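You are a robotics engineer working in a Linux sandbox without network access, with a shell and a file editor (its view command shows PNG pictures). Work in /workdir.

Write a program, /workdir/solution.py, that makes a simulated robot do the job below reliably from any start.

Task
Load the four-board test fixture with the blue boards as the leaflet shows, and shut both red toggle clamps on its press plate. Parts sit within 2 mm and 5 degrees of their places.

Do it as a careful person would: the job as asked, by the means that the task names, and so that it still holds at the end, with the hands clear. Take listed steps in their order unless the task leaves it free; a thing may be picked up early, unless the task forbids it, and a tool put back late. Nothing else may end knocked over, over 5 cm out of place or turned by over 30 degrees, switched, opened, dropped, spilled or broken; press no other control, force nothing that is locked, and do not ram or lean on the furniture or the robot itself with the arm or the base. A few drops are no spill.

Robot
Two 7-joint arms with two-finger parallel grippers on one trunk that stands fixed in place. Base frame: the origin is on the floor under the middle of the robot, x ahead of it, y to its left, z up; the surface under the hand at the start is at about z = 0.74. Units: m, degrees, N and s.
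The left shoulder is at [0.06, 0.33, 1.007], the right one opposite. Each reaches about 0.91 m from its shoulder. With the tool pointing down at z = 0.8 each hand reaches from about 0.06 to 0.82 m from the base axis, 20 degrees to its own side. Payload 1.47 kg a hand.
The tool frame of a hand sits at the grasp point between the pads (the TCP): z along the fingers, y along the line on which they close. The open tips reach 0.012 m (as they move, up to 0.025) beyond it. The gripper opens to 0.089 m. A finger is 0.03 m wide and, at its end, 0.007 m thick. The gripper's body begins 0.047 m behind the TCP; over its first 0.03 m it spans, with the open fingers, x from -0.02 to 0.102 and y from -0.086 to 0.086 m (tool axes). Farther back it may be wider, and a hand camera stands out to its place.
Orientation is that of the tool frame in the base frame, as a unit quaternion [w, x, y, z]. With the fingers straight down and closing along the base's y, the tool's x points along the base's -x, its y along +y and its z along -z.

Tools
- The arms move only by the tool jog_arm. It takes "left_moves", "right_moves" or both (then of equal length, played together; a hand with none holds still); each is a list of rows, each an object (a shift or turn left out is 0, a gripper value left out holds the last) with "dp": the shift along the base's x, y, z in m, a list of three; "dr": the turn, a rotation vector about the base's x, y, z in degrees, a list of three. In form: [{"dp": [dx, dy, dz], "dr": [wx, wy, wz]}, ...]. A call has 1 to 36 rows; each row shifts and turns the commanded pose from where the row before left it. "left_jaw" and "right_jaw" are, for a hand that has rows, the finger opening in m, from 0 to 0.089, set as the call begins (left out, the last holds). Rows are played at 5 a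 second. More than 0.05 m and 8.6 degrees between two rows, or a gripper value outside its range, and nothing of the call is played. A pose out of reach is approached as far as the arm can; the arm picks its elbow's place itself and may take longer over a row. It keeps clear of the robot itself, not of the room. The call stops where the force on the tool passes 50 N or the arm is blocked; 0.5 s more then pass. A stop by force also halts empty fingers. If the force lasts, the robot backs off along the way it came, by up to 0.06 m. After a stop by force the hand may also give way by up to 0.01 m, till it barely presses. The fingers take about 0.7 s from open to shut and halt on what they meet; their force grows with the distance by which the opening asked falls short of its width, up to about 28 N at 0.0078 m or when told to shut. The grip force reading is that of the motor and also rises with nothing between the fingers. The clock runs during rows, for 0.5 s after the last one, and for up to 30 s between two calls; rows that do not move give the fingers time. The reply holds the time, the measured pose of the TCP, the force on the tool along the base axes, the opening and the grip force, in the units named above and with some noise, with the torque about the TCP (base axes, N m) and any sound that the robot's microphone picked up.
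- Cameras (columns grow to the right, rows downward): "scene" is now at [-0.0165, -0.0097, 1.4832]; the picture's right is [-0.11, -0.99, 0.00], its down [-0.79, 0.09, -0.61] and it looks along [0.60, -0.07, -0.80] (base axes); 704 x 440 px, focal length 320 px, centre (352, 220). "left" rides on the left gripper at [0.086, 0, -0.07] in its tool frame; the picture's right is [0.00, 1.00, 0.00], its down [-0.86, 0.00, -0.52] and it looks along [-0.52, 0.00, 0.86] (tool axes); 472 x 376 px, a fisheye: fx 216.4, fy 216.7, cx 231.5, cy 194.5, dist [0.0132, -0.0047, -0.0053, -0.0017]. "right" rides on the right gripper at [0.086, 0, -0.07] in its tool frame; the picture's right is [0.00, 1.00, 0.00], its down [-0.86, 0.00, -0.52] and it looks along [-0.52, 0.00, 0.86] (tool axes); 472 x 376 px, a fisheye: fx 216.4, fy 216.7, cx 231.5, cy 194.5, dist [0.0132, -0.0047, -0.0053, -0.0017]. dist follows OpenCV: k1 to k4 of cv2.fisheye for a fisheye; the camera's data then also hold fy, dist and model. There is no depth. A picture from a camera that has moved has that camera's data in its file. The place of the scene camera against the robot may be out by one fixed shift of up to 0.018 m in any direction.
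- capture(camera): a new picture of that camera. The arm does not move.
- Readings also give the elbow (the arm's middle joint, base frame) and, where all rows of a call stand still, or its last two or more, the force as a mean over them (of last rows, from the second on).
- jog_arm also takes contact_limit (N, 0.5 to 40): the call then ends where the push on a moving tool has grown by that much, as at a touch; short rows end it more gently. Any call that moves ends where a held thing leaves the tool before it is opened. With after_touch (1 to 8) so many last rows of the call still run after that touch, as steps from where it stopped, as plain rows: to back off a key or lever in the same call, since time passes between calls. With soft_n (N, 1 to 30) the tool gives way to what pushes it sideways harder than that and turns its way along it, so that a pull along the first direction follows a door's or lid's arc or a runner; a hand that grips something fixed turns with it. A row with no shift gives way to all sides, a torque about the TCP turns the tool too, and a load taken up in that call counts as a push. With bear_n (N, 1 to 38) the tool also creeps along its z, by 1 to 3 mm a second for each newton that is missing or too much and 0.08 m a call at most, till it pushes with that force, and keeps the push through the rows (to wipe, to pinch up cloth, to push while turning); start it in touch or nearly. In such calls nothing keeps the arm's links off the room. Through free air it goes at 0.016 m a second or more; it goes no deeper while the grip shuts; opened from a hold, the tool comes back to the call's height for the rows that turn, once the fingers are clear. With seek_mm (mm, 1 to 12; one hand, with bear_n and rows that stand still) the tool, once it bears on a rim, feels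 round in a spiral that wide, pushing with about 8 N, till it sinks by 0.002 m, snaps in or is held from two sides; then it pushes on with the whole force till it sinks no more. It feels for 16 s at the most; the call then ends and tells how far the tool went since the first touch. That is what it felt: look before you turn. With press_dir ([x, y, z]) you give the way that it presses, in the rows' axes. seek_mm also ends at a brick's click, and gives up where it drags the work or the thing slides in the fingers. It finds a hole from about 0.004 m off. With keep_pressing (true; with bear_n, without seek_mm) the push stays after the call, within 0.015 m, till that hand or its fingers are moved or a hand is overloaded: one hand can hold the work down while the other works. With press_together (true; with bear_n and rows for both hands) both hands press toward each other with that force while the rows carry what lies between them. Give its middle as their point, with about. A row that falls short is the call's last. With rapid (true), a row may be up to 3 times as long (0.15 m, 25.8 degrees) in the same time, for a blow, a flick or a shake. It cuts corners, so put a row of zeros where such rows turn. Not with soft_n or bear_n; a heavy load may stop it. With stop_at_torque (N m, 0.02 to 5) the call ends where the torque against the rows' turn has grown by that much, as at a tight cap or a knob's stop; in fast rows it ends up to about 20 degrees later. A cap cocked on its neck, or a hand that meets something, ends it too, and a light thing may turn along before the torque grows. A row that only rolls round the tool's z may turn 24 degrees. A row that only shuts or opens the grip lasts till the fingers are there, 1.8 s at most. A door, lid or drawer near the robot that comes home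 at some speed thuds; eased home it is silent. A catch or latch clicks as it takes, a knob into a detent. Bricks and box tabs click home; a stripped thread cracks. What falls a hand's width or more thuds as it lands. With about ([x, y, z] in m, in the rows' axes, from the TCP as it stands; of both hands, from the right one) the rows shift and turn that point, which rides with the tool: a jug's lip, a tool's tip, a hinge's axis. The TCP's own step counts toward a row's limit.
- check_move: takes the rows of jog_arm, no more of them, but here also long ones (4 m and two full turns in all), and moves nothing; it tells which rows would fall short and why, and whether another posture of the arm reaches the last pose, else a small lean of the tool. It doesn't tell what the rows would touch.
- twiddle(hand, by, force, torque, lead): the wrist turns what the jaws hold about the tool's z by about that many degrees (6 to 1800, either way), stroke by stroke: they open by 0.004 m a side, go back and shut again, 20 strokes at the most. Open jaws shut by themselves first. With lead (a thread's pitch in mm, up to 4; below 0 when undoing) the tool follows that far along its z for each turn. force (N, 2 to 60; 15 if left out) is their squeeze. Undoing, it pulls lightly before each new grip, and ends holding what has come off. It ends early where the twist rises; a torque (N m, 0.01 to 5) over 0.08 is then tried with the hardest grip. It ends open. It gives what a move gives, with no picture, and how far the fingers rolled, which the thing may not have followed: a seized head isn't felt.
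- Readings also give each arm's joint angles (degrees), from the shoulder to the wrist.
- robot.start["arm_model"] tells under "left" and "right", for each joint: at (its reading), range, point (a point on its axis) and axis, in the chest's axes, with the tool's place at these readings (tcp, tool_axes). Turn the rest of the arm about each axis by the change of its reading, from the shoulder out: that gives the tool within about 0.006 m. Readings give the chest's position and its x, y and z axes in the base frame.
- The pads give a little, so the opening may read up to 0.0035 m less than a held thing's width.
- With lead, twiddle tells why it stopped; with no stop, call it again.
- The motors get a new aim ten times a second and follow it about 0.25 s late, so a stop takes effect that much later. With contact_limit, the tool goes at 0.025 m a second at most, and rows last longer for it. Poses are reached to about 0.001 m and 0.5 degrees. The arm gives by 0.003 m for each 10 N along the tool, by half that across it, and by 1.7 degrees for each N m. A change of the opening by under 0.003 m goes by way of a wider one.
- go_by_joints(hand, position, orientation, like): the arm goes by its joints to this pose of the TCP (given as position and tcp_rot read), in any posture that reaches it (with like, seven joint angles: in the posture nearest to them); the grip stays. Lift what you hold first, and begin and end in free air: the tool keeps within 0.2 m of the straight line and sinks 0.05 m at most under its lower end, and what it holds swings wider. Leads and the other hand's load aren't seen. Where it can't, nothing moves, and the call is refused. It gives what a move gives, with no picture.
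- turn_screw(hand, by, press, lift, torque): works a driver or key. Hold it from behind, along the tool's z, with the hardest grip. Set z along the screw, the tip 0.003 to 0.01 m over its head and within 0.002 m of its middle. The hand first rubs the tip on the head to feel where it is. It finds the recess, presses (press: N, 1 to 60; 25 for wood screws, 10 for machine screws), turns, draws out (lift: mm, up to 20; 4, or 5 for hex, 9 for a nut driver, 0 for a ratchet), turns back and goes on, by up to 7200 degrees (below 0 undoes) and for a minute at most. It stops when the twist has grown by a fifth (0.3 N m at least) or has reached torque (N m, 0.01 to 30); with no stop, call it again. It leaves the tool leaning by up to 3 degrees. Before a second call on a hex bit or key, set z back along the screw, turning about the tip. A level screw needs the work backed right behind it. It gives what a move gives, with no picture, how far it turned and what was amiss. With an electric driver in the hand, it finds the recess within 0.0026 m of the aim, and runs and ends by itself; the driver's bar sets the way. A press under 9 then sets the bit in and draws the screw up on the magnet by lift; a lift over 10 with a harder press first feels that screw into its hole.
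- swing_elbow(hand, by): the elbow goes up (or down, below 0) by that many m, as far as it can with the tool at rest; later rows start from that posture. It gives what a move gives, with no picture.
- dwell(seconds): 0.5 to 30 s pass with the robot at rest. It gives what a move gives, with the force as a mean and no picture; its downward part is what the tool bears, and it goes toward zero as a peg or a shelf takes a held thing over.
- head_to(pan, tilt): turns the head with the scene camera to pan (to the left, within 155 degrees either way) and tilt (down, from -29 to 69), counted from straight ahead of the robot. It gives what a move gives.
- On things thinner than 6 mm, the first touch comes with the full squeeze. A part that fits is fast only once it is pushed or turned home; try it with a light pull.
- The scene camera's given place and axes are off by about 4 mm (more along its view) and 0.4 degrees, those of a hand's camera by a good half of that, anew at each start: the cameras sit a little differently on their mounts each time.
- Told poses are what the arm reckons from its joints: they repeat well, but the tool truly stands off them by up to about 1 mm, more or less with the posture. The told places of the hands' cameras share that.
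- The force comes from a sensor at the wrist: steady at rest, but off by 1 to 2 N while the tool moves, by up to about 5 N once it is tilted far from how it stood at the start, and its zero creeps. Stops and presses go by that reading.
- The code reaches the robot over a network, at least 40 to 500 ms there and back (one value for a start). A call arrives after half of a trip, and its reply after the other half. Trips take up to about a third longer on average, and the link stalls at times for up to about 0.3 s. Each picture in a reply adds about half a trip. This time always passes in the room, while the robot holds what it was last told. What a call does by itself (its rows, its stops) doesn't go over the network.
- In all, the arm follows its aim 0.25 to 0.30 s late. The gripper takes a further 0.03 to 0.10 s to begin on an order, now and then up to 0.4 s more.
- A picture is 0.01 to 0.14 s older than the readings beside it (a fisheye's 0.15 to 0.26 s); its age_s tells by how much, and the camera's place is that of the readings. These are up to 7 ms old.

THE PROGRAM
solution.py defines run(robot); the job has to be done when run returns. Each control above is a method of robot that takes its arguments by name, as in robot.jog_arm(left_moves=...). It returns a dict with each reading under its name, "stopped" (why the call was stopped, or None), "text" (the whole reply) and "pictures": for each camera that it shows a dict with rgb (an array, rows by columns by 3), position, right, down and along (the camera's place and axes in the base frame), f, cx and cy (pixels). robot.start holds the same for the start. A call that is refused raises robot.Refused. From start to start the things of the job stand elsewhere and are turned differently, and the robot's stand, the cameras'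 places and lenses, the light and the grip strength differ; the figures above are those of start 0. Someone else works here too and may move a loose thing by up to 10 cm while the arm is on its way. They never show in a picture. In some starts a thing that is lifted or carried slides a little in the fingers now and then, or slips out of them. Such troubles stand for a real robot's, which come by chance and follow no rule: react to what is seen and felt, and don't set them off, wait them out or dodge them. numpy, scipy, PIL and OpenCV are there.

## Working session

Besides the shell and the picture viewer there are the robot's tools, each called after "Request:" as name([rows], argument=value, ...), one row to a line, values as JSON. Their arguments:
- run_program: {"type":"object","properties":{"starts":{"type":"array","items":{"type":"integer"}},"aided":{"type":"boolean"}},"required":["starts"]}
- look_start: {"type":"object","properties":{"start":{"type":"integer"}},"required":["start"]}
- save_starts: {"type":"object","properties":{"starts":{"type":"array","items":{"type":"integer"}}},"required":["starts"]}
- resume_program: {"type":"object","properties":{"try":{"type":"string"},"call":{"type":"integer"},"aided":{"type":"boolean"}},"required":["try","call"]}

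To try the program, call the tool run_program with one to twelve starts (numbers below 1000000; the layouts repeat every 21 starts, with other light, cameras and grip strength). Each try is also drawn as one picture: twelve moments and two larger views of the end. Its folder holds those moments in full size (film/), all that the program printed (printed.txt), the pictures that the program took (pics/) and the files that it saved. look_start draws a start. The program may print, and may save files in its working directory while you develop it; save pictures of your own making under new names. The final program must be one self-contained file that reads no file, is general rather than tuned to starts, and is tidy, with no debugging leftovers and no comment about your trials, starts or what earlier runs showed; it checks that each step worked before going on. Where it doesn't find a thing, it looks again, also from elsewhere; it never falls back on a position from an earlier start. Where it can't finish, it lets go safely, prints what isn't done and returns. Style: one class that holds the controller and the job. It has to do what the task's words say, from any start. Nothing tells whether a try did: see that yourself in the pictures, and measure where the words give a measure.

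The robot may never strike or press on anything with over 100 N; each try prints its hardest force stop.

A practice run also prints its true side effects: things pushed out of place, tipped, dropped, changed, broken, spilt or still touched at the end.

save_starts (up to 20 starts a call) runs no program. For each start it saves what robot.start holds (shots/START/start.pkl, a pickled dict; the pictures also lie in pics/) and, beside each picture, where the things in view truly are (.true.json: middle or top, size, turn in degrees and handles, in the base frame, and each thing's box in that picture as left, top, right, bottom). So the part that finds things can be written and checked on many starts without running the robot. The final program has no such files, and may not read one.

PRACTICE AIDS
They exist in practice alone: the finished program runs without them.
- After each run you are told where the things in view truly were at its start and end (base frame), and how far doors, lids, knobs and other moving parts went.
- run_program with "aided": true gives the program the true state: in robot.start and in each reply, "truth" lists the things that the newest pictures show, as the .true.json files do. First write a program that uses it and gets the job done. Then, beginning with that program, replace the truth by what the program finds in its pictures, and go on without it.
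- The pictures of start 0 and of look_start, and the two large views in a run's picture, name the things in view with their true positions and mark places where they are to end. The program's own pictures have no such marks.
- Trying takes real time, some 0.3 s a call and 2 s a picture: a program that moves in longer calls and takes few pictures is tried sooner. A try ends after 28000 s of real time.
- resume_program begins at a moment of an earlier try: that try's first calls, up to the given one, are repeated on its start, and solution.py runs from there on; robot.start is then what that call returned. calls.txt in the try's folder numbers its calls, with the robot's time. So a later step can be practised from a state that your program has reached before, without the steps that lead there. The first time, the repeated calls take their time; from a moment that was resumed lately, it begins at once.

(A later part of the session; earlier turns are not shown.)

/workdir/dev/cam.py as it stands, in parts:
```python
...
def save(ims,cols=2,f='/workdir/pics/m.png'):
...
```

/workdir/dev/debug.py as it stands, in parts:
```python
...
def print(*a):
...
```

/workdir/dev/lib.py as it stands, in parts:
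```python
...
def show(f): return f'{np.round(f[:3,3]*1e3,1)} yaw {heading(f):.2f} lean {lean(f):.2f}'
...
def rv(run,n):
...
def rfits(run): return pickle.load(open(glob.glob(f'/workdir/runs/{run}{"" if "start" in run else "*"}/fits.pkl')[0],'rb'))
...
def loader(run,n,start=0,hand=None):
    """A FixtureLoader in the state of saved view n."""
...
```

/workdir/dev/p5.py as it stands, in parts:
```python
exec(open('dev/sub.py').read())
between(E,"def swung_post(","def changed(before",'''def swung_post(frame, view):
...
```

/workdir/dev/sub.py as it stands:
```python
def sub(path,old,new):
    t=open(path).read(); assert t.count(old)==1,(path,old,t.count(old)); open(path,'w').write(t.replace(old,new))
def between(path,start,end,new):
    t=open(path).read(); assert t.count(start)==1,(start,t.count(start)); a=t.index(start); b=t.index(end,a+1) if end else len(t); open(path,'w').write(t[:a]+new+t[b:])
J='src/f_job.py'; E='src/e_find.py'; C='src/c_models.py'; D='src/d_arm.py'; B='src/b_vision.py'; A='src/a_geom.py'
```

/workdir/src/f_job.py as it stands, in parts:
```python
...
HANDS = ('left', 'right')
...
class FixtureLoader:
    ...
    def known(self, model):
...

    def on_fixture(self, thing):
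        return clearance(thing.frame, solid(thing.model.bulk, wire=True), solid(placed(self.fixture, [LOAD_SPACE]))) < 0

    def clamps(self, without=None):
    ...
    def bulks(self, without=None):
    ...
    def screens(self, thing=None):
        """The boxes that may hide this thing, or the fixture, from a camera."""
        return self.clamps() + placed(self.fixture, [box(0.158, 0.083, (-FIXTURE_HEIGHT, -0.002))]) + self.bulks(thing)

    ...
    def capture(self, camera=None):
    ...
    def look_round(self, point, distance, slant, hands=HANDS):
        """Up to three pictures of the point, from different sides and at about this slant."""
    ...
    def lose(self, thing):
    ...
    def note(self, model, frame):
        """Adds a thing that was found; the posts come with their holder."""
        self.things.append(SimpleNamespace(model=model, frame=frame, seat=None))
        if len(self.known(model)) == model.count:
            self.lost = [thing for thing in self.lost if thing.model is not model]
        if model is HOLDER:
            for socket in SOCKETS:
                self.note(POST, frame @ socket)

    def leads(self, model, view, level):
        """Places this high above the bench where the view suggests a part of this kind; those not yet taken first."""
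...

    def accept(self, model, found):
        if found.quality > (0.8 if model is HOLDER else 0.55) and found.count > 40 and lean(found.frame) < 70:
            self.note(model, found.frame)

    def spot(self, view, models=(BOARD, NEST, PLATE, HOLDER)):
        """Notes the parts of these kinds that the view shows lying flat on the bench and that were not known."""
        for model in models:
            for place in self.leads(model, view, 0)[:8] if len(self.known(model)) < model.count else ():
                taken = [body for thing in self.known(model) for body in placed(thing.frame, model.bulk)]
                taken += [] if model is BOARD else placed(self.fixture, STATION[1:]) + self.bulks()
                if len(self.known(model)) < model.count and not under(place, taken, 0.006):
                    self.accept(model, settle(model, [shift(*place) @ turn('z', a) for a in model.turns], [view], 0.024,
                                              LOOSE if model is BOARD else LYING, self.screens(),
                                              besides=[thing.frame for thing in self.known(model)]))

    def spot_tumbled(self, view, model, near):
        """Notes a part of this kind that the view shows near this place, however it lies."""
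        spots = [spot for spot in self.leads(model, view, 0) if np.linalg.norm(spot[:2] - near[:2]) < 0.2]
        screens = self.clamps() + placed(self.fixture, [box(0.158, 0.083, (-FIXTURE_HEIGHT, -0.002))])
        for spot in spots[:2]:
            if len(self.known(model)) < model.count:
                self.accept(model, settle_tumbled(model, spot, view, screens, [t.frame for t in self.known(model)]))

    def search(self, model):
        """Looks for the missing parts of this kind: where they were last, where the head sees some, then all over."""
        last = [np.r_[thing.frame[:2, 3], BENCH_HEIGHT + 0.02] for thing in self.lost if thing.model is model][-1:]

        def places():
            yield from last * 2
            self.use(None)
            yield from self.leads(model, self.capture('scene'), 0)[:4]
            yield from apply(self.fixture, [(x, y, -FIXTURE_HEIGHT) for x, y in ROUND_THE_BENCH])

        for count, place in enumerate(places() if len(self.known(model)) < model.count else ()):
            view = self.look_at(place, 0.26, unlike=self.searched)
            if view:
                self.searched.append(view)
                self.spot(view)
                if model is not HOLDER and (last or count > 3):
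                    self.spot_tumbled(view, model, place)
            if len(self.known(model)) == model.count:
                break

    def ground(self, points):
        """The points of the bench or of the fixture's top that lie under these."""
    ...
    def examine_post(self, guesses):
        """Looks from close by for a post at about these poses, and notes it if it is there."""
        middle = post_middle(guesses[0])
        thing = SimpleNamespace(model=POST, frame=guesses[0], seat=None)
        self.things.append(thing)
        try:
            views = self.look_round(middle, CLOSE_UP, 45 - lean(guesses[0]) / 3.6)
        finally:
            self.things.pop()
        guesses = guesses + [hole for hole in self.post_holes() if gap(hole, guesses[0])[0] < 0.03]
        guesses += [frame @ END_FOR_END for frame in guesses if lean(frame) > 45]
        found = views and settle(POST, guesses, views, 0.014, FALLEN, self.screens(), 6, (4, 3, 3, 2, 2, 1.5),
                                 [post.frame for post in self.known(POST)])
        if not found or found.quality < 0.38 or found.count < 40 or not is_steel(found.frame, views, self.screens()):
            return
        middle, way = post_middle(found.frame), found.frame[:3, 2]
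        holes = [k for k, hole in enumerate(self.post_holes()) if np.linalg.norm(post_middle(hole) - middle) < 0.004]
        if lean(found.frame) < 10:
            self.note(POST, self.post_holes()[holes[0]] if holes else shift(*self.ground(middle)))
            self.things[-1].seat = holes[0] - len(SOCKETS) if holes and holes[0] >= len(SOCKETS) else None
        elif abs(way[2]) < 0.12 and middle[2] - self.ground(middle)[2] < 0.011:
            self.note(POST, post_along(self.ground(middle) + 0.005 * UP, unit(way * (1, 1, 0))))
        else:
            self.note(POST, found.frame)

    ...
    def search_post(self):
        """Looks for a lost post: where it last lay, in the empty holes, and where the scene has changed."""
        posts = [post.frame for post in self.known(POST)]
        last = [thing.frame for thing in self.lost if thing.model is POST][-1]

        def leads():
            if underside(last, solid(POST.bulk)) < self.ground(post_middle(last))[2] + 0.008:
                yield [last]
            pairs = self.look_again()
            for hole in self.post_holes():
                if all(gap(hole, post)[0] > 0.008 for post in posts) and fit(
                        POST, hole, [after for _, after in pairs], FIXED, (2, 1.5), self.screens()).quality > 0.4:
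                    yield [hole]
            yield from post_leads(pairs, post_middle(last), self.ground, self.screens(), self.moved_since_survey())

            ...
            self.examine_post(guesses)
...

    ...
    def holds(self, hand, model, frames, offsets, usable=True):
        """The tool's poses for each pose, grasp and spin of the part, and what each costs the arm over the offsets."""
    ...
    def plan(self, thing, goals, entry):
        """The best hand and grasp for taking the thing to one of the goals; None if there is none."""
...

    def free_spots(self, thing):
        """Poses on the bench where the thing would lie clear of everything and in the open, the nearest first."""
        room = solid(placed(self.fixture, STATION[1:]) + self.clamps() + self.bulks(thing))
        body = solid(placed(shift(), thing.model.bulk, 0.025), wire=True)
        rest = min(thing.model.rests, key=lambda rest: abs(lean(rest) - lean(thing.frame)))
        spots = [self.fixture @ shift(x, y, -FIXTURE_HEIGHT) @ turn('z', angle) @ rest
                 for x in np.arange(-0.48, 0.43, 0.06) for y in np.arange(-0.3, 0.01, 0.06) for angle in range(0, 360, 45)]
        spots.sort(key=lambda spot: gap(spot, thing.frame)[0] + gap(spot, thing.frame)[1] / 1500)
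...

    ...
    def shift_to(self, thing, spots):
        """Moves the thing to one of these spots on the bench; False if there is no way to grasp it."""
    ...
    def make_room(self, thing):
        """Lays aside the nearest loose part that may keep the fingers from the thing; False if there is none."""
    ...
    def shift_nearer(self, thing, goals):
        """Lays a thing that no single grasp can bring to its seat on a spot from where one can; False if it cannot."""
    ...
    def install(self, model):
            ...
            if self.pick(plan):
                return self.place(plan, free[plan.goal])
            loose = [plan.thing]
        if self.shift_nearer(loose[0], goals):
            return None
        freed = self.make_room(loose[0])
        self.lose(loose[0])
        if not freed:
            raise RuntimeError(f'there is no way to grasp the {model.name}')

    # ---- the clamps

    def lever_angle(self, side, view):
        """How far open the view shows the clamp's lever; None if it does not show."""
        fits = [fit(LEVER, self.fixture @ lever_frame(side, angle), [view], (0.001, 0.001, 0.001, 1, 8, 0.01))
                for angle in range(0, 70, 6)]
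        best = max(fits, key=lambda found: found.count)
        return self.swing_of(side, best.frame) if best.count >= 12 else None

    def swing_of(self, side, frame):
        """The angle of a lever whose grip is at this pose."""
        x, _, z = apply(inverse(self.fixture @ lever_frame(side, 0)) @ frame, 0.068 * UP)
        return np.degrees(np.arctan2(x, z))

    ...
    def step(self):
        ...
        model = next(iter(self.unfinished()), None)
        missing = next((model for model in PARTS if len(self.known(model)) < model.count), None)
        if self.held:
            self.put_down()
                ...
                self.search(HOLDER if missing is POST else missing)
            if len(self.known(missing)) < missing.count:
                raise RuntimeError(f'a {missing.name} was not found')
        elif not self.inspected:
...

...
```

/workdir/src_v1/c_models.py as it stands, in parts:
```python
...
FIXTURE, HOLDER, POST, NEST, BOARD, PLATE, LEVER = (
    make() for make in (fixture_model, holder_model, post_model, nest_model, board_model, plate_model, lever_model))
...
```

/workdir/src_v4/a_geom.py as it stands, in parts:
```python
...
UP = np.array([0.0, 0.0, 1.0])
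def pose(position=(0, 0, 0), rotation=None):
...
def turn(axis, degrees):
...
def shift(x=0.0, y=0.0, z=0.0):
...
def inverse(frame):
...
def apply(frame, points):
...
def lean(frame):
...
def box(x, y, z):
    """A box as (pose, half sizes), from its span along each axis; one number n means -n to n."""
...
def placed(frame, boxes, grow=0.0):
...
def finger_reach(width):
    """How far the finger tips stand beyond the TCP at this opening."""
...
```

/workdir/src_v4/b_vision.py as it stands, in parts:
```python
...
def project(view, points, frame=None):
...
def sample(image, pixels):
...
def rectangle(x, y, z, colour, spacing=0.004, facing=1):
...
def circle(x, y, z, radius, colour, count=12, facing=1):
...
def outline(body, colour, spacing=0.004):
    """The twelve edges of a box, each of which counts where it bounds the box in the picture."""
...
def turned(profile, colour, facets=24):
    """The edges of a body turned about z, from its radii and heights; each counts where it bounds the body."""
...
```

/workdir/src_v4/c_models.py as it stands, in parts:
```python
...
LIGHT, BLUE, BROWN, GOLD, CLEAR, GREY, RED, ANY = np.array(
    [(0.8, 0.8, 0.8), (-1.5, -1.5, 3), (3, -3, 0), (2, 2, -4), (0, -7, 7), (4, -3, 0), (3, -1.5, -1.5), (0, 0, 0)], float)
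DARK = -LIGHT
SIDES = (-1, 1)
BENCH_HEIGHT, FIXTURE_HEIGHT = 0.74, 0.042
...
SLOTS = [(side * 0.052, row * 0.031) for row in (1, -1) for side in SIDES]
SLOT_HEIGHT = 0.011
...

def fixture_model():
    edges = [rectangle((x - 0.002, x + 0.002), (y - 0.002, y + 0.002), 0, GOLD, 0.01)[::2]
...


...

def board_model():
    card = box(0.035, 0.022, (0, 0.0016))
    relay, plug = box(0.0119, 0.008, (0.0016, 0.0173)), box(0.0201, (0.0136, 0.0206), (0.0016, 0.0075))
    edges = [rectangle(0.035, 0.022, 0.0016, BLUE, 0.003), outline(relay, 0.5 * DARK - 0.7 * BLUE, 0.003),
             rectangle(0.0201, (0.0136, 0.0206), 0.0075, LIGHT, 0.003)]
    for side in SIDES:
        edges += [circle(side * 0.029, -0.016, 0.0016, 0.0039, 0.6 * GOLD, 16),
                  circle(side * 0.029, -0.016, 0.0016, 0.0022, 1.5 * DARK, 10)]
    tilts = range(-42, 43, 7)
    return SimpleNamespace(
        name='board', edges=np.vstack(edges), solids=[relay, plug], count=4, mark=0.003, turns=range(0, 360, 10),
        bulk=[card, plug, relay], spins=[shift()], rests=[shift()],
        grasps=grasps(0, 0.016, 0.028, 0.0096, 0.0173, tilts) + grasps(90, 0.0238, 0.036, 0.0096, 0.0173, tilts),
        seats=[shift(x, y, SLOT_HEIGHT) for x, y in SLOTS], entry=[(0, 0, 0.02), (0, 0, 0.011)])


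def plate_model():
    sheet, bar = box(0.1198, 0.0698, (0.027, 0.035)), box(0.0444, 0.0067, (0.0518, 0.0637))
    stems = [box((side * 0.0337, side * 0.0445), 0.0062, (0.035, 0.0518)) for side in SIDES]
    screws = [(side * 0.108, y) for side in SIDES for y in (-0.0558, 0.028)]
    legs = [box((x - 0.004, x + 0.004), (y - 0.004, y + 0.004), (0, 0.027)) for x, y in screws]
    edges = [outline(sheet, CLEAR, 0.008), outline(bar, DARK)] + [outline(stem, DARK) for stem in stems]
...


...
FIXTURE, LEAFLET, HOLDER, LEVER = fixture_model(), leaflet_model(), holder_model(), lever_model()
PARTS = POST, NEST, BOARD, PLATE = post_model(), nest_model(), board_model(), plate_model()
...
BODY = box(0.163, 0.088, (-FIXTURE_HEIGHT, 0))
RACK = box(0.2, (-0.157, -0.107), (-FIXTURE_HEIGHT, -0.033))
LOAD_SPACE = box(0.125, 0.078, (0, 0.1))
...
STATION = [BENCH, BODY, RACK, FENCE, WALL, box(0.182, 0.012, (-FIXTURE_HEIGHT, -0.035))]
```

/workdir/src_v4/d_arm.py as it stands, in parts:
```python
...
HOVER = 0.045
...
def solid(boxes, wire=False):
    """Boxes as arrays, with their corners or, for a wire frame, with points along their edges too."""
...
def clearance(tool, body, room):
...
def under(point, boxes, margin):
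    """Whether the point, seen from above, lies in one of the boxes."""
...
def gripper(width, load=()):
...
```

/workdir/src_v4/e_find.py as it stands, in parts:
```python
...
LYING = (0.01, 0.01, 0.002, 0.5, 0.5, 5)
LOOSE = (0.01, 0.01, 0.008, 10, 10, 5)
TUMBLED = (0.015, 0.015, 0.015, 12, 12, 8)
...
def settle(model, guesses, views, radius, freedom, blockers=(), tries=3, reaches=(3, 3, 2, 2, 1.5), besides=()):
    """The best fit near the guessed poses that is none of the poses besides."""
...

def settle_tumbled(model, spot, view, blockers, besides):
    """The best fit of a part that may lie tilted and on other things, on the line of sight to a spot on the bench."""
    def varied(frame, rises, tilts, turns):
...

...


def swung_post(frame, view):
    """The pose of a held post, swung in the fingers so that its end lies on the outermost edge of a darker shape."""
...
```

View /workdir/pics/m.png

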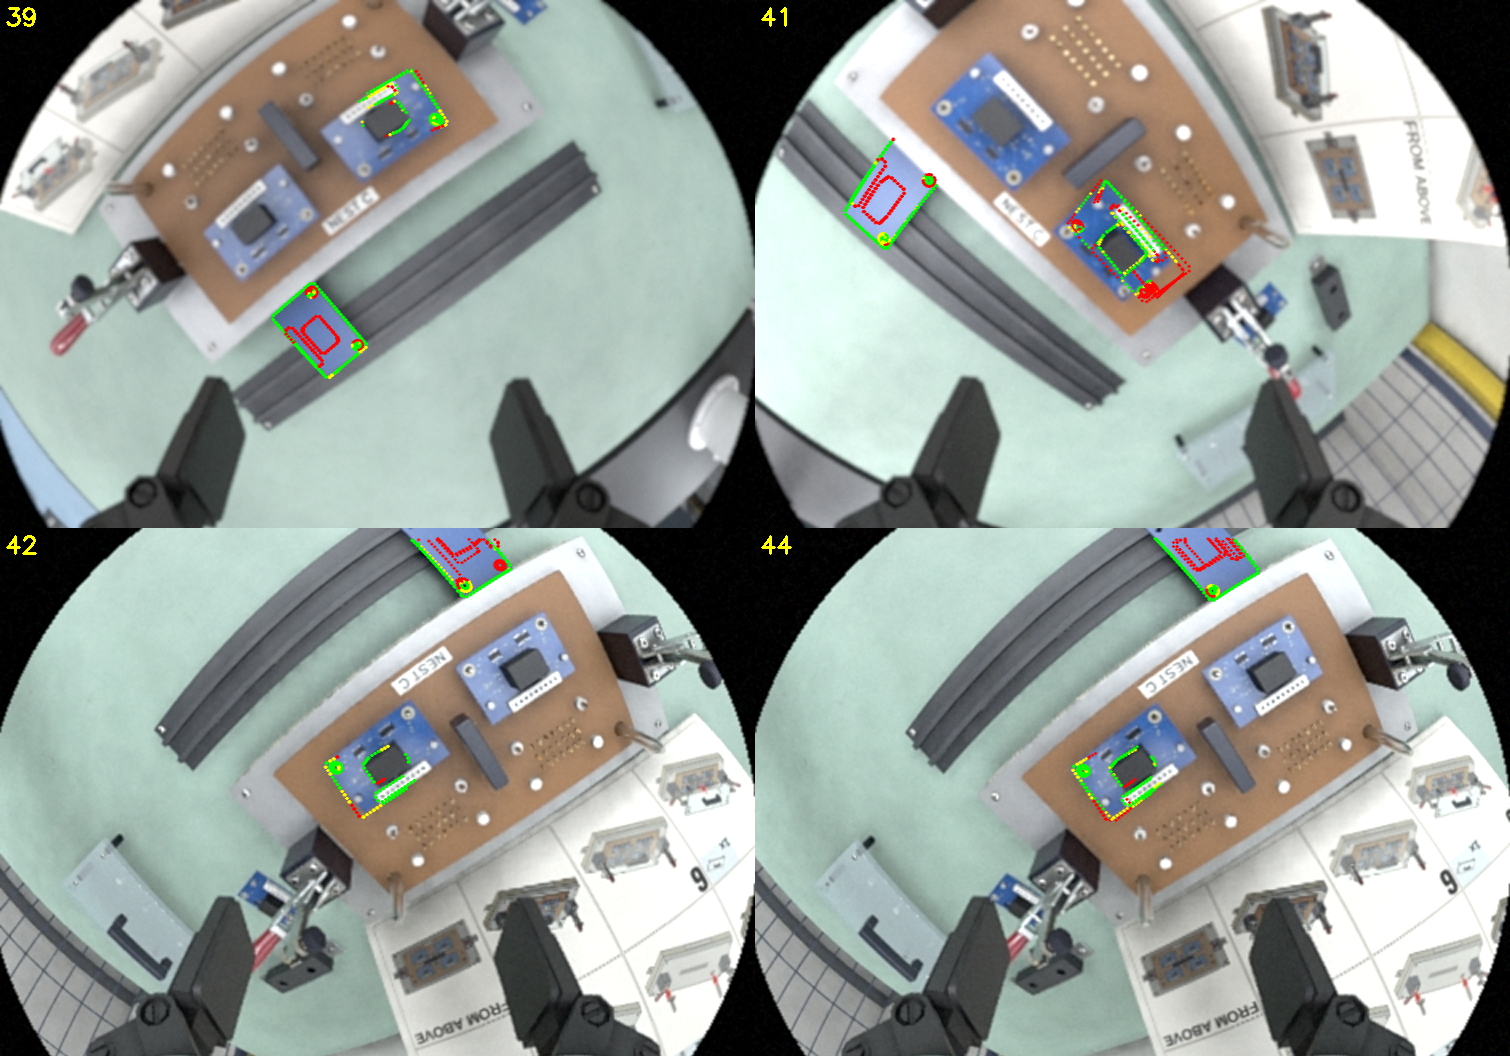

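```bash
cd /workdir && cat > dev/t50.py <<'E'
exec(open('/workdir/dev/lib.py').read())
ims=[]
for n in (39,41):
    v=rv('022_start130',n); p=project(v,np.array([[0.518,0.028,0.76]]))[0].astype(int)
    im=(255*np.clip(v.rgb*0.5,0,1)**0.8).astype(np.uint8)[max(p[1]-50,0):p[1]+50,p[0]-50:p[0]+50]
    ims.append(cv2.resize(im,None,fx=6,fy=6,interpolation=cv2.INTER_CUBIC))
    print(v.rgb[p[1],p[0]])
save(ims,2)
E
python dev/t50.py; ls runs/022_start130 | head -20; cat dev/inj3.py; grep -n "board" runs/022_start130/*.txt | grep -v log.txt | head
```

```text
[0.6844 0.8906 1.35  ]
[1.205  1.4059 1.9079]
calls.txt
film
film.png
fits.pkl
log.txt
pics
printed.txt
solution.py
v001.pkl
v002.pkl
v003.pkl
v004.pkl
v005.pkl
v006.pkl
v007.pkl
v008.pkl
v009.pkl
v010.pkl
v011.pkl
v012.pkl


import zlib as _zl
class Drops(Debug):
    """Drops posts on the way, then lets the job recover."""
    def place(self, plan, seat):
        thing = plan.thing
        if self.drops_left <= 0 or not self.armed or plan.grasp.cost:
            self.armed = True
            return super().place(plan, seat)
        self.drops_left -= 1
        self.armed = False
        goal = plan.before @ plan.in_hand @ inverse(thing.in_hand)
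        rows = self.way(self.hand, self.aims[self.hand], goal, self.width(), thing, thing.in_hand)
        if rows is None:
            return super().place(plan, seat)
        n = int(self.rng.uniform(0.05, 1) * len(rows)) + 1
        self.play(rows[:n])
        if self.rng.random() < 0.75:
            a = self.rng.uniform(0, 360)
            t = self.aims[self.hand]
            self.move(shift(*t[:3, 3]) @ turn('z', a) @ turn('x', self.rng.uniform(10, 18)) @ turn('z', -a) @ pose(rotation=t[:3, :3]))
        thing.frame = self.tool() @ thing.in_hand
        self.held = None
        self.play([self.aims[self.hand]] * 6, thing.grasp.width + 0.012)
        print('DROP', _show(inverse(self.fixture) @ thing.frame))
        self.lose(thing)
        raise RuntimeError('injected drop')

    def call(self, control, **a):
        reply = super().call(control, **a)
        if control == 'capture':
            for t in reply.get('truth', []):
                if 'guide post' in t['name']:
                    log('      TRUTH', t['name'], t['centre'], t['yaw'], t['tilt'])
        return reply

    def note(self, model, frame):
        super().note(model, frame)
        if model is POST:
            log('NOTED', np.round(post_middle(frame), 4), 'way', np.round(frame[:3, 2], 2))

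    def step(self):
        if self.fixture is not None and POST not in self.unfinished():
            return False
        return super().step()

    def run(self):
        self.rng = np.random.default_rng(_zl.crc32(np.ascontiguousarray(self.robot.start['pictures']['scene']['rgb']).tobytes()))
        self.drops_left, self.armed = 2, True
        super().run()


MOST_TROUBLES = 6
Debug = Drops
runs/022_start130/printed.txt:1:#110 Trouble: the board slipped out of the fingers.
runs/022_start130/printed.txt:2:#122 Trouble: the board slipped out of the fingers.
runs/022_start130/printed.txt:3:#126 Trouble: there is no way to grasp the board.
runs/022_start130/printed.txt:4:#134 Trouble: there is no way to grasp the board.
runs/022_start130/printed.txt:5:#140 Trouble: there is no way to grasp the board.
runs/022_start130/printed.txt:6:#144 Trouble: there is no way to grasp the board.
runs/022_start130/printed.txt:7:#150 Trouble: the board is no longer where it was.
runs/022_start130/printed.txt:8:#221 Trouble: there is no way to grasp the board.
runs/022_start130/printed.txt:9:#225 Trouble: there is no way to grasp the board.
runs/022_start130/printed.txt:10:#233 Trouble: there is no way to grasp the board.
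```

View /workdir/pics/m.png

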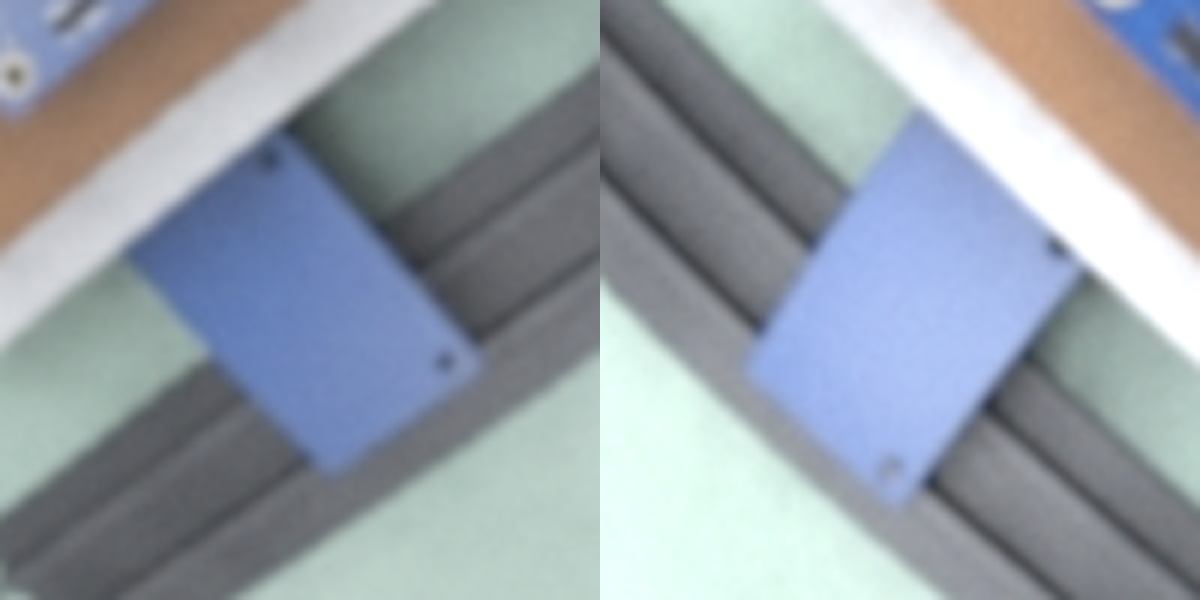

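```bash
cd /workdir && cp -r src src_v5 && cat > dev/p30.py <<'E'
exec(open('dev/sub.py').read())
sub(C,'''def fixture_model():''','''def rim_grasps(roll, width, length):
    """Ways to pinch a card by two of its edges from its underside, as tool poses in its frame."""
    result = []
    for side in (0, 180):
        for tilt in range(-90, 91, 15):
            along = (0.02 - length / 2) * np.sin(np.radians(tilt))
            bite = 0.003 + 0.006 * np.cos(np.radians(tilt)) ** 2
            tool = turn('z', roll + side) @ shift(along) @ turn('y', tilt) @ shift(z=bite - finger_reach(width))
            result.append(SimpleNamespace(tool=tool, width=width, opening=width + 0.016, cost=2))
    return result


def fixture_model():''')
between(C,'def board_model():','def plate_model():','''def board_model():
    card = box(0.035, 0.022, (0, 0.0016))
    relay, plug = box(0.0119, 0.008, (0.0016, 0.0173)), box(0.0201, (0.0136, 0.0206), (0.0016, 0.0075))
    edges = [rectangle(0.035, 0.022, 0.0016, BLUE, 0.003), outline(relay, 0.5 * DARK - 0.7 * BLUE, 0.003),
             rectangle(0.0201, (0.0136, 0.0206), 0.0075, LIGHT, 0.003), rectangle(0.035, 0.022, 0, BLUE, 0.003, -1)]
    for side in SIDES:
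        edges += [circle(side * 0.029, -0.016, 0.0016, 0.0039, 0.6 * GOLD, 16),
                  circle(side * 0.029, -0.016, 0.0016, 0.0022, 1.5 * DARK, 10),
                  circle(side * 0.029, -0.016, 0, 0.002, -BLUE, 6, -1)]
    tilts = range(-42, 43, 7)
    by_relay = grasps(0, 0.016, 0.028, 0.0096, 0.0173, tilts) + grasps(90, 0.0238, 0.036, 0.0096, 0.0173, tilts)
    tipped = [shift(z=half * np.sin(np.radians(angle))) @ turn(axis, side * angle)
              for axis, half, angle in (('y', 0.035, 68), ('x', 0.022, 58)) for side in SIDES]
    return SimpleNamespace(
        name='board', edges=np.vstack(edges), solids=[relay, plug, card], count=4, mark=0.003, turns=range(0, 360, 10),
        bulk=[card, plug, relay], spins=[shift()], rests=[shift(), shift(z=0.0173) @ turn('x', 180)], tipped=tipped,
        grasps=by_relay + rim_grasps(0, 0.044, 0.07) + rim_grasps(90, 0.07, 0.044),
        seats=[shift(x, y, SLOT_HEIGHT) for x, y in SLOTS], entry=[(0, 0, 0.02), (0, 0, 0.011)])


''')
between(E,'def settle_tumbled(','def swung_post(','''def varied(model, frame, view, rises, tilts, turns):
    """Poses of a part round this one: higher on the line of sight, tilted (each tilt every so many degrees), turned."""
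    mark = apply(frame, model.mark * UP)
    sight = view.frame[:3, 3] - mark
    leans = [shift()] + [turn('z', a) @ turn('x', tilt) @ turn('z', -a)
                         for tilt, step in tilts for a in range(0, 360, step)]
    return [shift(*mark + sight * rise / sight[2]) @ tilted @ pose(rotation=frame[:3, :3]) @ turn('z', a)
            @ shift(z=-model.mark) for rise in rises for tilted in leans for a in turns]


def settle_tumbled(model, frame, views, blockers, besides):
    """The best fit of a part whose height and tilt are known only roughly, from the first of the views."""
    fits = []
    for rise, tilt in ((0.018, 18), (0.008, 8)):
        guesses = varied(model, frame, views[0], (-rise, -rise / 2, 0, rise / 2, rise), [(tilt, 60)], (-5, 0, 5))
        fits.append(settle(model, guesses, views, 0.01, TUMBLED, blockers, 5, (4, 3, 3, 2, 2, 1.5), besides))
        best = max(fits, key=lambda found: found.quality)
        frame = best.frame
    return best


def wrong_side(board, view):
    """Whether the view shows the other side of a board at this pose: its middle is blue only underneath."""
    middle = [(x, y, 0) for x in (-0.007, 0, 0.007) for y in (-0.004, 0, 0.004)]
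    red, _, blue = np.median(sample(view.rgb, project(view, apply(board, middle))), 0)
    return (blue - red > 0.25) == (apply(inverse(board), view.frame[:3, 3])[2] > 0)


''')
between(J,'    def accept(self','    def search(self','''    def spot(self, view, models=(BOARD, NEST, PLATE, HOLDER)):
        """Notes the parts of these kinds that the view shows lying flat on the bench and that were not known."""
        for model in models:
            for place in self.leads(model, view, 0)[:8] if self.missing(model) else ():
                taken = [body for thing in self.known(model) for body in placed(thing.frame, model.bulk)]
                taken += [] if model is BOARD else placed(self.fixture, STATION[1:]) + self.bulks()
                if not self.missing(model) or under(place, taken, 0.006):
                    continue
                found = settle(model, [shift(*place) @ turn('z', a) for a in model.turns], [view], 0.024,
                               LOOSE if model is BOARD else LYING, self.screens(), besides=self.poses(model))
                if (found.quality > (0.8 if model is HOLDER else 0.55) and found.count > 40
                        and not (model is BOARD and wrong_side(found.frame, view))):
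                    self.note(model, found.frame)

    def spot_tumbled(self, view, model, near):
        """Notes a part of this kind that lies anyhow near this place, if it shows from other sides too."""
        spots = [spot for spot in self.leads(model, view, 0) if np.linalg.norm(spot[:2] - near[:2]) < 0.2]
        screens = self.clamps() + placed(self.fixture, [CORE])
        for spot, rest in ((spot, rest) for spot in spots[:2] for rest in model.rests if self.missing(model)):
            guesses = varied(model, shift(*spot) @ pose(rotation=rest[:3, :3]), view, (0.005, 0.03, 0.055),
                             [(20, 60), (42, 30), (65, 30)], range(0, 360, 15))
            found = settle(model, guesses, [view], 0.026, TUMBLED, screens, 12, (8, 6, 4, 3, 3, 2, 2, 1.5),
                           self.poses(model))
            found = settle_tumbled(model, found.frame, [view], screens, self.poses(model))
            middle = apply(found.frame, model.mark * UP)
            if (found.quality < 0.5 or found.count < 40 or middle[2] < self.ground(middle)[2] - 0.012
                    or (model is BOARD and wrong_side(found.frame, view))):
                continue
            views = [view, *self.look_round(middle, 0.2 if model is BOARD else 0.26, 30)]
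            found = settle_tumbled(model, found.frame, views, screens, self.poses(model))
            if found.quality > 0.55 and found.count > 120:
                self.note(model, found.frame)

''')
sub(J,'''    def on_fixture(self, thing):''','''    def poses(self, model):
        return [thing.frame for thing in self.known(model)]

    def missing(self, model):
        return len(self.known(model)) < model.count

    def on_fixture(self, thing):''')
sub(J,'''placed(self.fixture, [box(0.158, 0.083, (-FIXTURE_HEIGHT, -0.002))]) + self.bulks(thing)''','''placed(self.fixture, [CORE]) + self.bulks(thing)''')
sub(C,'''RACK = box(''','''CORE = box(0.158, 0.083, (-FIXTURE_HEIGHT, -0.002))
RACK = box(''')
sub(J,'''        if len(self.known(model)) == model.count:
            self.lost =''','''        if not self.missing(model):
            self.lost =''')
sub(J,'''places() if len(self.known(model)) < model.count else ()''','''places() if self.missing(model) else ()''')
sub(J,'''            if len(self.known(model)) == model.count:
                break''','''            if not self.missing(model):
                break''')
sub(J,'''                                 [post.frame for post in self.known(POST)])
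''','''                                 self.poses(POST))
''')
sub(J,'''        posts = [post.frame for post in self.known(POST)]
''','''        posts = self.poses(POST)
''')
sub(J,'''        missing = next((model for model in PARTS if len(self.known(model)) < model.count), None)
''','''        missing = next(filter(self.missing, PARTS), None)
''')
sub(J,'''            if len(self.known(missing)) < missing.count:
''','''            if self.missing(missing):
''')
sub(J,'''    def free_spots(self, thing):
        """Poses on the bench where the thing would lie clear of everything and in the open, the nearest first."""
        room = solid(placed(self.fixture, STATION[1:]) + self.clamps() + self.bulks(thing))
        body = solid(placed(shift(), thing.model.bulk, 0.025), wire=True)
        rest = min(thing.model.rests, key=lambda rest: abs(lean(rest) - lean(thing.frame)))
''','''    def free_spots(self, thing, rests=None):
        """Poses on the bench where the thing would lie clear of everything and in the open, the nearest first."""
        room = solid(placed(self.fixture, STATION[1:]) + self.clamps() + self.bulks(thing))
        body = solid(placed(shift(), thing.model.bulk, 0.025), wire=True)
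        rests = rests or [min(thing.model.rests, key=lambda rest: abs(lean(rest) - lean(thing.frame)))]
''')
sub(J,'''        spots = [self.fixture @ shift(x, y, -FIXTURE_HEIGHT) @ turn('z', angle) @ rest
''','''        spots = [self.fixture @ shift(x, y, -FIXTURE_HEIGHT) @ turn('z', angle) @ rest for rest in rests
''')
between(J,'''        if self.shift_nearer(loose[0], goals):''','''    # ---- the clamps''','''                self.place(plan, free[plan.goal])
                return
            loose = [plan.thing]
        self.rearrange(loose[0], goals)

    def rearrange(self, thing, goals):
        """Brings a thing that cannot be taken straight to its seat into a better pose.

        A board that lies upside down is stood on an edge, leaning so that it drops the right way up.
        """
        if thing.model is BOARD and lean(thing.frame) > 45:
            goals = self.free_spots(thing, BOARD.tipped)[:1400:7]
            if self.shift_to(thing, goals):
                self.lose(thing)
                return
        if not self.shift_nearer(thing, goals):
            freed = self.make_room(thing)
            self.lose(thing)
            if not freed:
                raise RuntimeError(f'there is no way to grasp the {thing.model.name}')

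''')
sub(J,'''                return self.place(plan, free[plan.goal])
            loose = [plan.thing]
''','')
E
python dev/p30.py && dev/build.sh && sed -n '/def install/,/the clamps/p' src/f_job.py
cat > dev/t51.py <<'E'
exec(open('/workdir/dev/lib.py').read())
# blue-red at the middle for accepted upright board fits
vals=[]
for run in sorted(glob.glob('runs/02[012]_start*')):
    r=os.path.basename(run)
    try: fits=rfits(r)
    except Exception: continue
    cache={}
    for name,ns,fr,q,bl in fits:
        if name=='board' and len(ns)==1 and q>0.55 and r!='022_start130':
            v=cache.get(ns[0]) or cache.setdefault(ns[0],rv(r,ns[0]))
            middle = [(x, y, 0) for x in (-0.007, 0, 0.007) for y in (-0.004, 0, 0.004)]
            red,_,blue=np.median(sample(v.rgb,project(v,apply(fr,middle))),0)
            vals.append((round(float(blue-red),2),r,ns[0],round(q,2)))
vals.sort(); print(len(vals),vals[-12:])
E
python dev/t51.py
```

```text
2033 solution.py
    def install(self, model):
        """Brings one more part of this kind to a free seat; one that lies on the fixture goes first."""
        free = [k for k in range(len(model.seats)) if all(thing.seat != k for thing in self.known(model))]
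        free = free[:1] if model is POST else free
        goals = [self.fixture @ model.seats[k] for k in free]
        loose = [thing for thing in self.known(model) if thing.seat is None]
        loose = list(filter(self.on_fixture, loose)) or loose
        if not loose:
            raise RuntimeError(f'no {model.name} was found')
        for _ in range(3):
            plans = [plan for plan in (self.plan(thing, goals, model.entry) for thing in loose) if plan]
            if not plans:
                break
            plan = min(plans, key=lambda plan: plan.cost)
            if self.pick(plan):
                self.place(plan, free[plan.goal])
                return
            loose = [plan.thing]
        self.rearrange(loose[0], goals)

    def rearrange(self, thing, goals):
        """Brings a thing that cannot be taken straight to its seat into a better pose.

        A board that lies upside down is stood on an edge, leaning so that it drops the right way up.
        """
        if thing.model is BOARD and lean(thing.frame) > 45:
            goals = self.free_spots(thing, BOARD.tipped)[:1400:7]
            if self.shift_to(thing, goals):
                self.lose(thing)
                return
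        if not self.shift_nearer(thing, goals):
            freed = self.make_room(thing)
            self.lose(thing)
            if not freed:
                raise RuntimeError(f'there is no way to grasp the {thing.model.name}')

    # ---- the clamps
742 [(0.15, '022_start127', 2, np.float64(0.66)), (0.16, '022_start121', 2, np.float64(0.7)), (0.17, '021_start110', 2, np.float64(0.82)), (0.17, '022_start112', 2, np.float64(0.65)), (0.17, '022_start126', 2, np.float64(0.65)), (0.18, '022_start123', 2, np.float64(0.76)), (0.19, '020_start62', 2, np.float64(0.78)), (0.2, '022_start127', 2, np.float64(0.79)), (0.23, '021_start114', 2, np.float64(0.72)), (0.26, '020_start62', 2, np.float64(0.77)), (0.28, '022_start123', 2, np.float64(0.72)), (0.38, '022_start126', 6, np.float64(0.68))]
```

```bash
cd /workdir && sed -i 's/(blue - red > 0.25) ==/(blue - red > 0.33) ==/' src/e_find.py && cat > dev/mkres.py <<'E'
"""mkres.py RUN VIEW LOSTNAME x y : writes dev/inj_res.py, which restores the state of that view."""
exec(open('/workdir/dev/lib.py').read())
run,n=sys.argv[1],int(sys.argv[2])
mounts={};fix={}
for k in range(1,n+1):
    d=rv(run,k).d; mounts[d['camera']]=d['mount'].tolist(); fix[d['camera']]=None if d['fixture'] is None else d['fixture'].tolist()
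d=rv(run,n).d
lost=f"self.lost=[SimpleNamespace(model=M['{sys.argv[3]}'],frame=shift({sys.argv[4]},{sys.argv[5]},0.82),seat=None)]" if len(sys.argv)>3 else ''
open('dev/inj_res.py','w').write(f'''

class Resumed(Debug):
    def run(self):
        M={{m.name:m for m in (LEAFLET,HOLDER,*PARTS)}}
        self.mounts={{k:np.array(v) for k,v in {mounts!r}.items()}}
        self.fixture=np.array({d['fixture'].tolist()!r})
        self.fixture_by={{k:np.array(v) for k,v in {fix!r}.items() if k!='scene'}}
        self.things=[SimpleNamespace(model=M[m],frame=np.array(f),seat=s) for m,f,s in {[(m,f.tolist(),s) for m,f,s in d['things']]!r}]
        self.head_view=self.capture('scene')
        self.hand={d['camera']!r}
        self.references=[self.head_view]
        self.inspected=False
        {lost}
        super().run()
Debug=Resumed
''')
E
python dev/mkres.py 022_start130 39 board 0.55 0.02 && dev/build.sh dev/inj_res.py && sed -n 120,126p runs/022_start130/calls.txt | cut -c1-150
cat > dev/t52.py <<'E'
exec(open('/workdir/dev/lib.py').read())
L,v=loader('022_start130',39,130%21)
L.look_round=lambda *a:[rv('022_start130',41),rv('022_start130',42)]
_s=settle
def settle(*a,**k):
    r=_s(*a,**k); print(len(a[2]),round(r.quality,2),r.count,show(r.frame)); return r
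t=time.time(); L.spot(v); print('spot',len(L.known(BOARD)),time.time()-t)
L.spot_tumbled(v,BOARD,np.array([0.55,0.02,0.76])); print(len(L.known(BOARD)),time.time()-t)
b=L.known(BOARD)[-1]
goals=L.free_spots(b,BOARD.tipped); print(len(goals),time.time()-t); goals=goals[:1400:7]
p=L.plan(b,goals,[(0,0,0.025)]); print(time.time()-t)
print(p and (p.hand,p.cost,180-lean(p.take),180-lean(p.give),p.grasp.width,show(goals[p.goal])))
E
python dev/t52.py
```

```text
2049 solution.py
120 298.0 s jog_arm
121 301.1 s jog_arm
122 303.8 s jog_arm
123 306.0 s jog_arm
124 306.4 s capture
125 331.2 s jog_arm
126 331.5 s capture
1 0.51 99 [516.2  30.6 750.6] yaw 0.57 lean 9.78
spot 3 0.4692106246948242
1 0.5 97 [516.2  30.6 750.6] yaw 0.87 lean 12.28
1 0.51 98 [516.2  30.4 751.2] yaw 0.58 lean 10.95
1 0.5 97 [516.3  30.4 751.3] yaw 0.57 lean 11.47
1 0.92 81 [516.5  29.1 756.1] yaw 179.51 lean 171.67
1 0.92 81 [516.7  28.5 757.8] yaw 179.07 lean 171.22
1 0.92 81 [517.   28.  759.7] yaw 178.77 lean 171.00
3 0.87 182 [518.5  26.8 763.7] yaw 179.34 lean 171.65
3 0.88 183 [518.5  26.8 763.9] yaw 179.34 lean 171.54
4 36.709007024765015
1644 37.1562077999115
37.81467843055725
None
```

```bash
cd /workdir && cat > dev/t53.py <<'E'
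exec(open('/workdir/dev/lib.py').read())
L,v=loader('022_start130',39,130%21)
fr=shift(0.5185,0.0268,0.7639)@turn('z',179.3)@turn('y',float(sys.argv[1]))@turn('x',180)
L.note(BOARD,fr); b=L.known(BOARD)[-1]; print(show(fr), fr[:3,2])
goals=L.free_spots(b,BOARD.tipped)[:1400:7]
for hand in HANDS:
    takes,tc=L.holds(hand,BOARD,[b.frame],[HOVER*UP]); room=L.room(hand,b)
    gives,gc=L.holds(hand,BOARD,goals,[(0,0,0.025)])
    for k,g in enumerate(BOARD.grasps):
        if k>=52 and (np.isfinite(tc[0,k,0]) or np.isfinite(gc[:,k]).any()):
            ok=[clearance(gives[j,k,0],gripper(g.opening),room) for j in np.flatnonzero(np.isfinite(gc[:,k,0]))]
            print(hand,k,g.width,(k-52)%13*15-90,'take %.2f slant %.0f clr %.4f'%(tc[0,k,0],180-lean(takes[0,k,0]),clearance(takes[0,k,0],gripper(g.opening),room)),'gives',len(ok),sum(o>0.001 for o in ok))
E
python dev/t53.py 8.5; python dev/t53.py -8.5 | head -1
```

```text
[518.5  26.8 763.9] yaw 179.30 lean 171.50 [ 0.1478 -0.0018 -0.989 ]
left 52 0.044 -90 take inf slant 98 clr -0.0771 gives 38 27
left 53 0.044 -75 take inf slant 84 clr -0.0779 gives 38 29
left 54 0.044 -60 take inf slant 68 clr -0.0495 gives 30 29
left 56 0.044 -30 take 1.48 slant 38 clr 0.0008 gives 0 0
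left 57 0.044 -15 take 0.52 slant 24 clr 0.0030 gives 0 0
left 58 0.044 0 take 0.03 slant 8 clr 0.0066 gives 0 0
left 59 0.044 15 take 0.20 slant 6 clr 0.0080 gives 0 0
left 62 0.044 60 take inf slant 51 clr -0.0159 gives 25 24
left 63 0.044 75 take inf slant 66 clr -0.0366 gives 34 31
left 64 0.044 90 take inf slant 81 clr -0.0499 gives 36 31
left 65 0.044 -90 take inf slant 81 clr -0.0700 gives 32 28
left 66 0.044 -75 take inf slant 66 clr -0.0408 gives 30 28
left 67 0.044 -60 take inf slant 51 clr -0.0198 gives 22 22
left 70 0.044 -15 take 0.02 slant 6 clr 0.0080 gives 0 0
left 71 0.044 0 take 0.03 slant 8 clr 0.0066 gives 0 0
left 72 0.044 15 take 0.52 slant 24 clr 0.0030 gives 0 0
left 73 0.044 30 take 1.48 slant 38 clr 0.0008 gives 0 0
left 75 0.044 60 take inf slant 68 clr -0.0016 gives 36 31
left 76 0.044 75 take inf slant 84 clr -0.0266 gives 42 32
left 77 0.044 90 take inf slant 98 clr -0.0689 gives 43 32
left 78 0.07 -90 take inf slant 90 clr -0.0776 gives 31 28
left 79 0.07 -75 take inf slant 75 clr -0.0627 gives 23 23
left 80 0.07 -60 take 1.99 slant 60 clr -0.0333 gives 18 18
left 81 0.07 -45 take 1.07 slant 46 clr -0.0198 gives 0 0
left 82 0.07 -30 take 0.45 slant 31 clr -0.0202 gives 0 0
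left 83 0.07 -15 take 0.36 slant 17 clr -0.0184 gives 0 0
left 84 0.07 0 take 0.03 slant 8 clr -0.0154 gives 0 0
left 85 0.07 15 take 0.17 slant 17 clr -0.0184 gives 0 0
left 86 0.07 30 take 0.60 slant 31 clr -0.0200 gives 0 0
left 87 0.07 45 take 1.11 slant 46 clr -0.0198 gives 0 0
left 88 0.07 60 take 2.07 slant 60 clr -0.0199 gives 21 0
left 89 0.07 75 take inf slant 75 clr -0.0199 gives 28 0
left 90 0.07 90 take inf slant 90 clr -0.0386 gives 34 33
left 91 0.07 -90 take inf slant 90 clr -0.0776 gives 28 27
left 92 0.07 -75 take inf slant 75 clr -0.0627 gives 23 22
left 93 0.07 -60 take 1.93 slant 60 clr -0.0333 gives 14 14
left 94 0.07 -45 take 0.83 slant 46 clr -0.0198 gives 0 0
left 95 0.07 -30 take 0.39 slant 31 clr -0.0200 gives 0 0
left 96 0.07 -15 take 0.12 slant 17 clr -0.0184 gives 0 0
left 97 0.07 0 take 0.03 slant 8 clr -0.0154 gives 0 0
left 98 0.07 15 take 0.36 slant 17 clr -0.0184 gives 0 0
left 99 0.07 30 take 0.45 slant 31 clr -0.0202 gives 0 0
left 100 0.07 45 take 1.14 slant 46 clr -0.0198 gives 0 0
left 101 0.07 60 take 2.56 slant 60 clr -0.0201 gives 22 0
left 102 0.07 75 take inf slant 75 clr -0.0203 gives 27 0
left 103 0.07 90 take inf slant 90 clr -0.0386 gives 35 30
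right 52 0.044 -90 take inf slant 98 clr -0.0771 gives 31 23
right 53 0.044 -75 take inf slant 84 clr -0.0779 gives 29 22
right 54 0.044 -60 take inf slant 68 clr -0.0495 gives 22 19
right 56 0.044 -30 take 0.80 slant 38 clr 0.0008 gives 0 0
right 57 0.044 -15 take 0.34 slant 24 clr 0.0030 gives 0 0
right 58 0.044 0 take 0.03 slant 8 clr 0.0066 gives 0 0
right 59 0.044 15 take 0.06 slant 6 clr 0.0080 gives 0 0
right 62 0.044 60 take inf slant 51 clr -0.0159 gives 18 14
right 63 0.044 75 take inf slant 66 clr -0.0366 gives 21 15
right 64 0.044 90 take inf slant 81 clr -0.0499 gives 24 17
right 65 0.044 -90 take inf slant 81 clr -0.0700 gives 21 15
right 66 0.044 -75 take inf slant 66 clr -0.0408 gives 18 14
right 67 0.044 -60 take inf slant 51 clr -0.0198 gives 16 15
right 70 0.044 -15 take 0.02 slant 6 clr 0.0080 gives 0 0
right 71 0.044 0 take 0.03 slant 8 clr 0.0066 gives 0 0
right 72 0.044 15 take 0.34 slant 24 clr 0.0030 gives 0 0
right 73 0.044 30 take 0.80 slant 38 clr 0.0008 gives 0 0
right 75 0.044 60 take inf slant 68 clr -0.0016 gives 25 18
right 76 0.044 75 take inf slant 84 clr -0.0266 gives 32 24
right 77 0.044 90 take inf slant 98 clr -0.0689 gives 33 26
right 78 0.07 -90 take inf slant 90 clr -0.0776 gives 19 14
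right 79 0.07 -75 take inf slant 75 clr -0.0627 gives 14 14
right 80 0.07 -60 take inf slant 60 clr -0.0333 gives 9 7
right 81 0.07 -45 take 0.98 slant 46 clr -0.0198 gives 0 0
right 82 0.07 -30 take 0.39 slant 31 clr -0.0202 gives 0 0
right 83 0.07 -15 take 0.12 slant 17 clr -0.0184 gives 0 0
right 84 0.07 0 take 0.03 slant 8 clr -0.0154 gives 0 0
right 85 0.07 15 take 0.34 slant 17 clr -0.0184 gives 0 0
right 86 0.07 30 take 0.54 slant 31 clr -0.0200 gives 0 0
right 87 0.07 45 take 1.32 slant 46 clr -0.0198 gives 0 0
right 88 0.07 60 take inf slant 60 clr -0.0199 gives 14 0
right 89 0.07 75 take inf slant 75 clr -0.0199 gives 24 0
right 90 0.07 90 take inf slant 90 clr -0.0386 gives 26 17
right 91 0.07 -90 take inf slant 90 clr -0.0776 gives 22 15
right 92 0.07 -75 take inf slant 75 clr -0.0627 gives 21 20
right 93 0.07 -60 take inf slant 60 clr -0.0333 gives 10 8
right 94 0.07 -45 take 1.29 slant 46 clr -0.0198 gives 0 0
right 95 0.07 -30 take 0.54 slant 31 clr -0.0200 gives 0 0
right 96 0.07 -15 take 0.34 slant 17 clr -0.0184 gives 0 0
right 97 0.07 0 take 0.03 slant 8 clr -0.0154 gives 0 0
right 98 0.07 15 take 0.23 slant 17 clr -0.0184 gives 0 0
right 99 0.07 30 take 0.62 slant 31 clr -0.0202 gives 0 0
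right 100 0.07 45 take 1.16 slant 46 clr -0.0198 gives 0 0
right 101 0.07 60 take inf slant 60 clr -0.0201 gives 12 0
right 102 0.07 75 take inf slant 75 clr -0.0203 gives 19 0
right 103 0.07 90 take inf slant 90 clr -0.0386 gives 23 16
[518.5  26.8 763.9] yaw 179.30 lean 171.50 [-0.1478  0.0018 -0.989 ]
```

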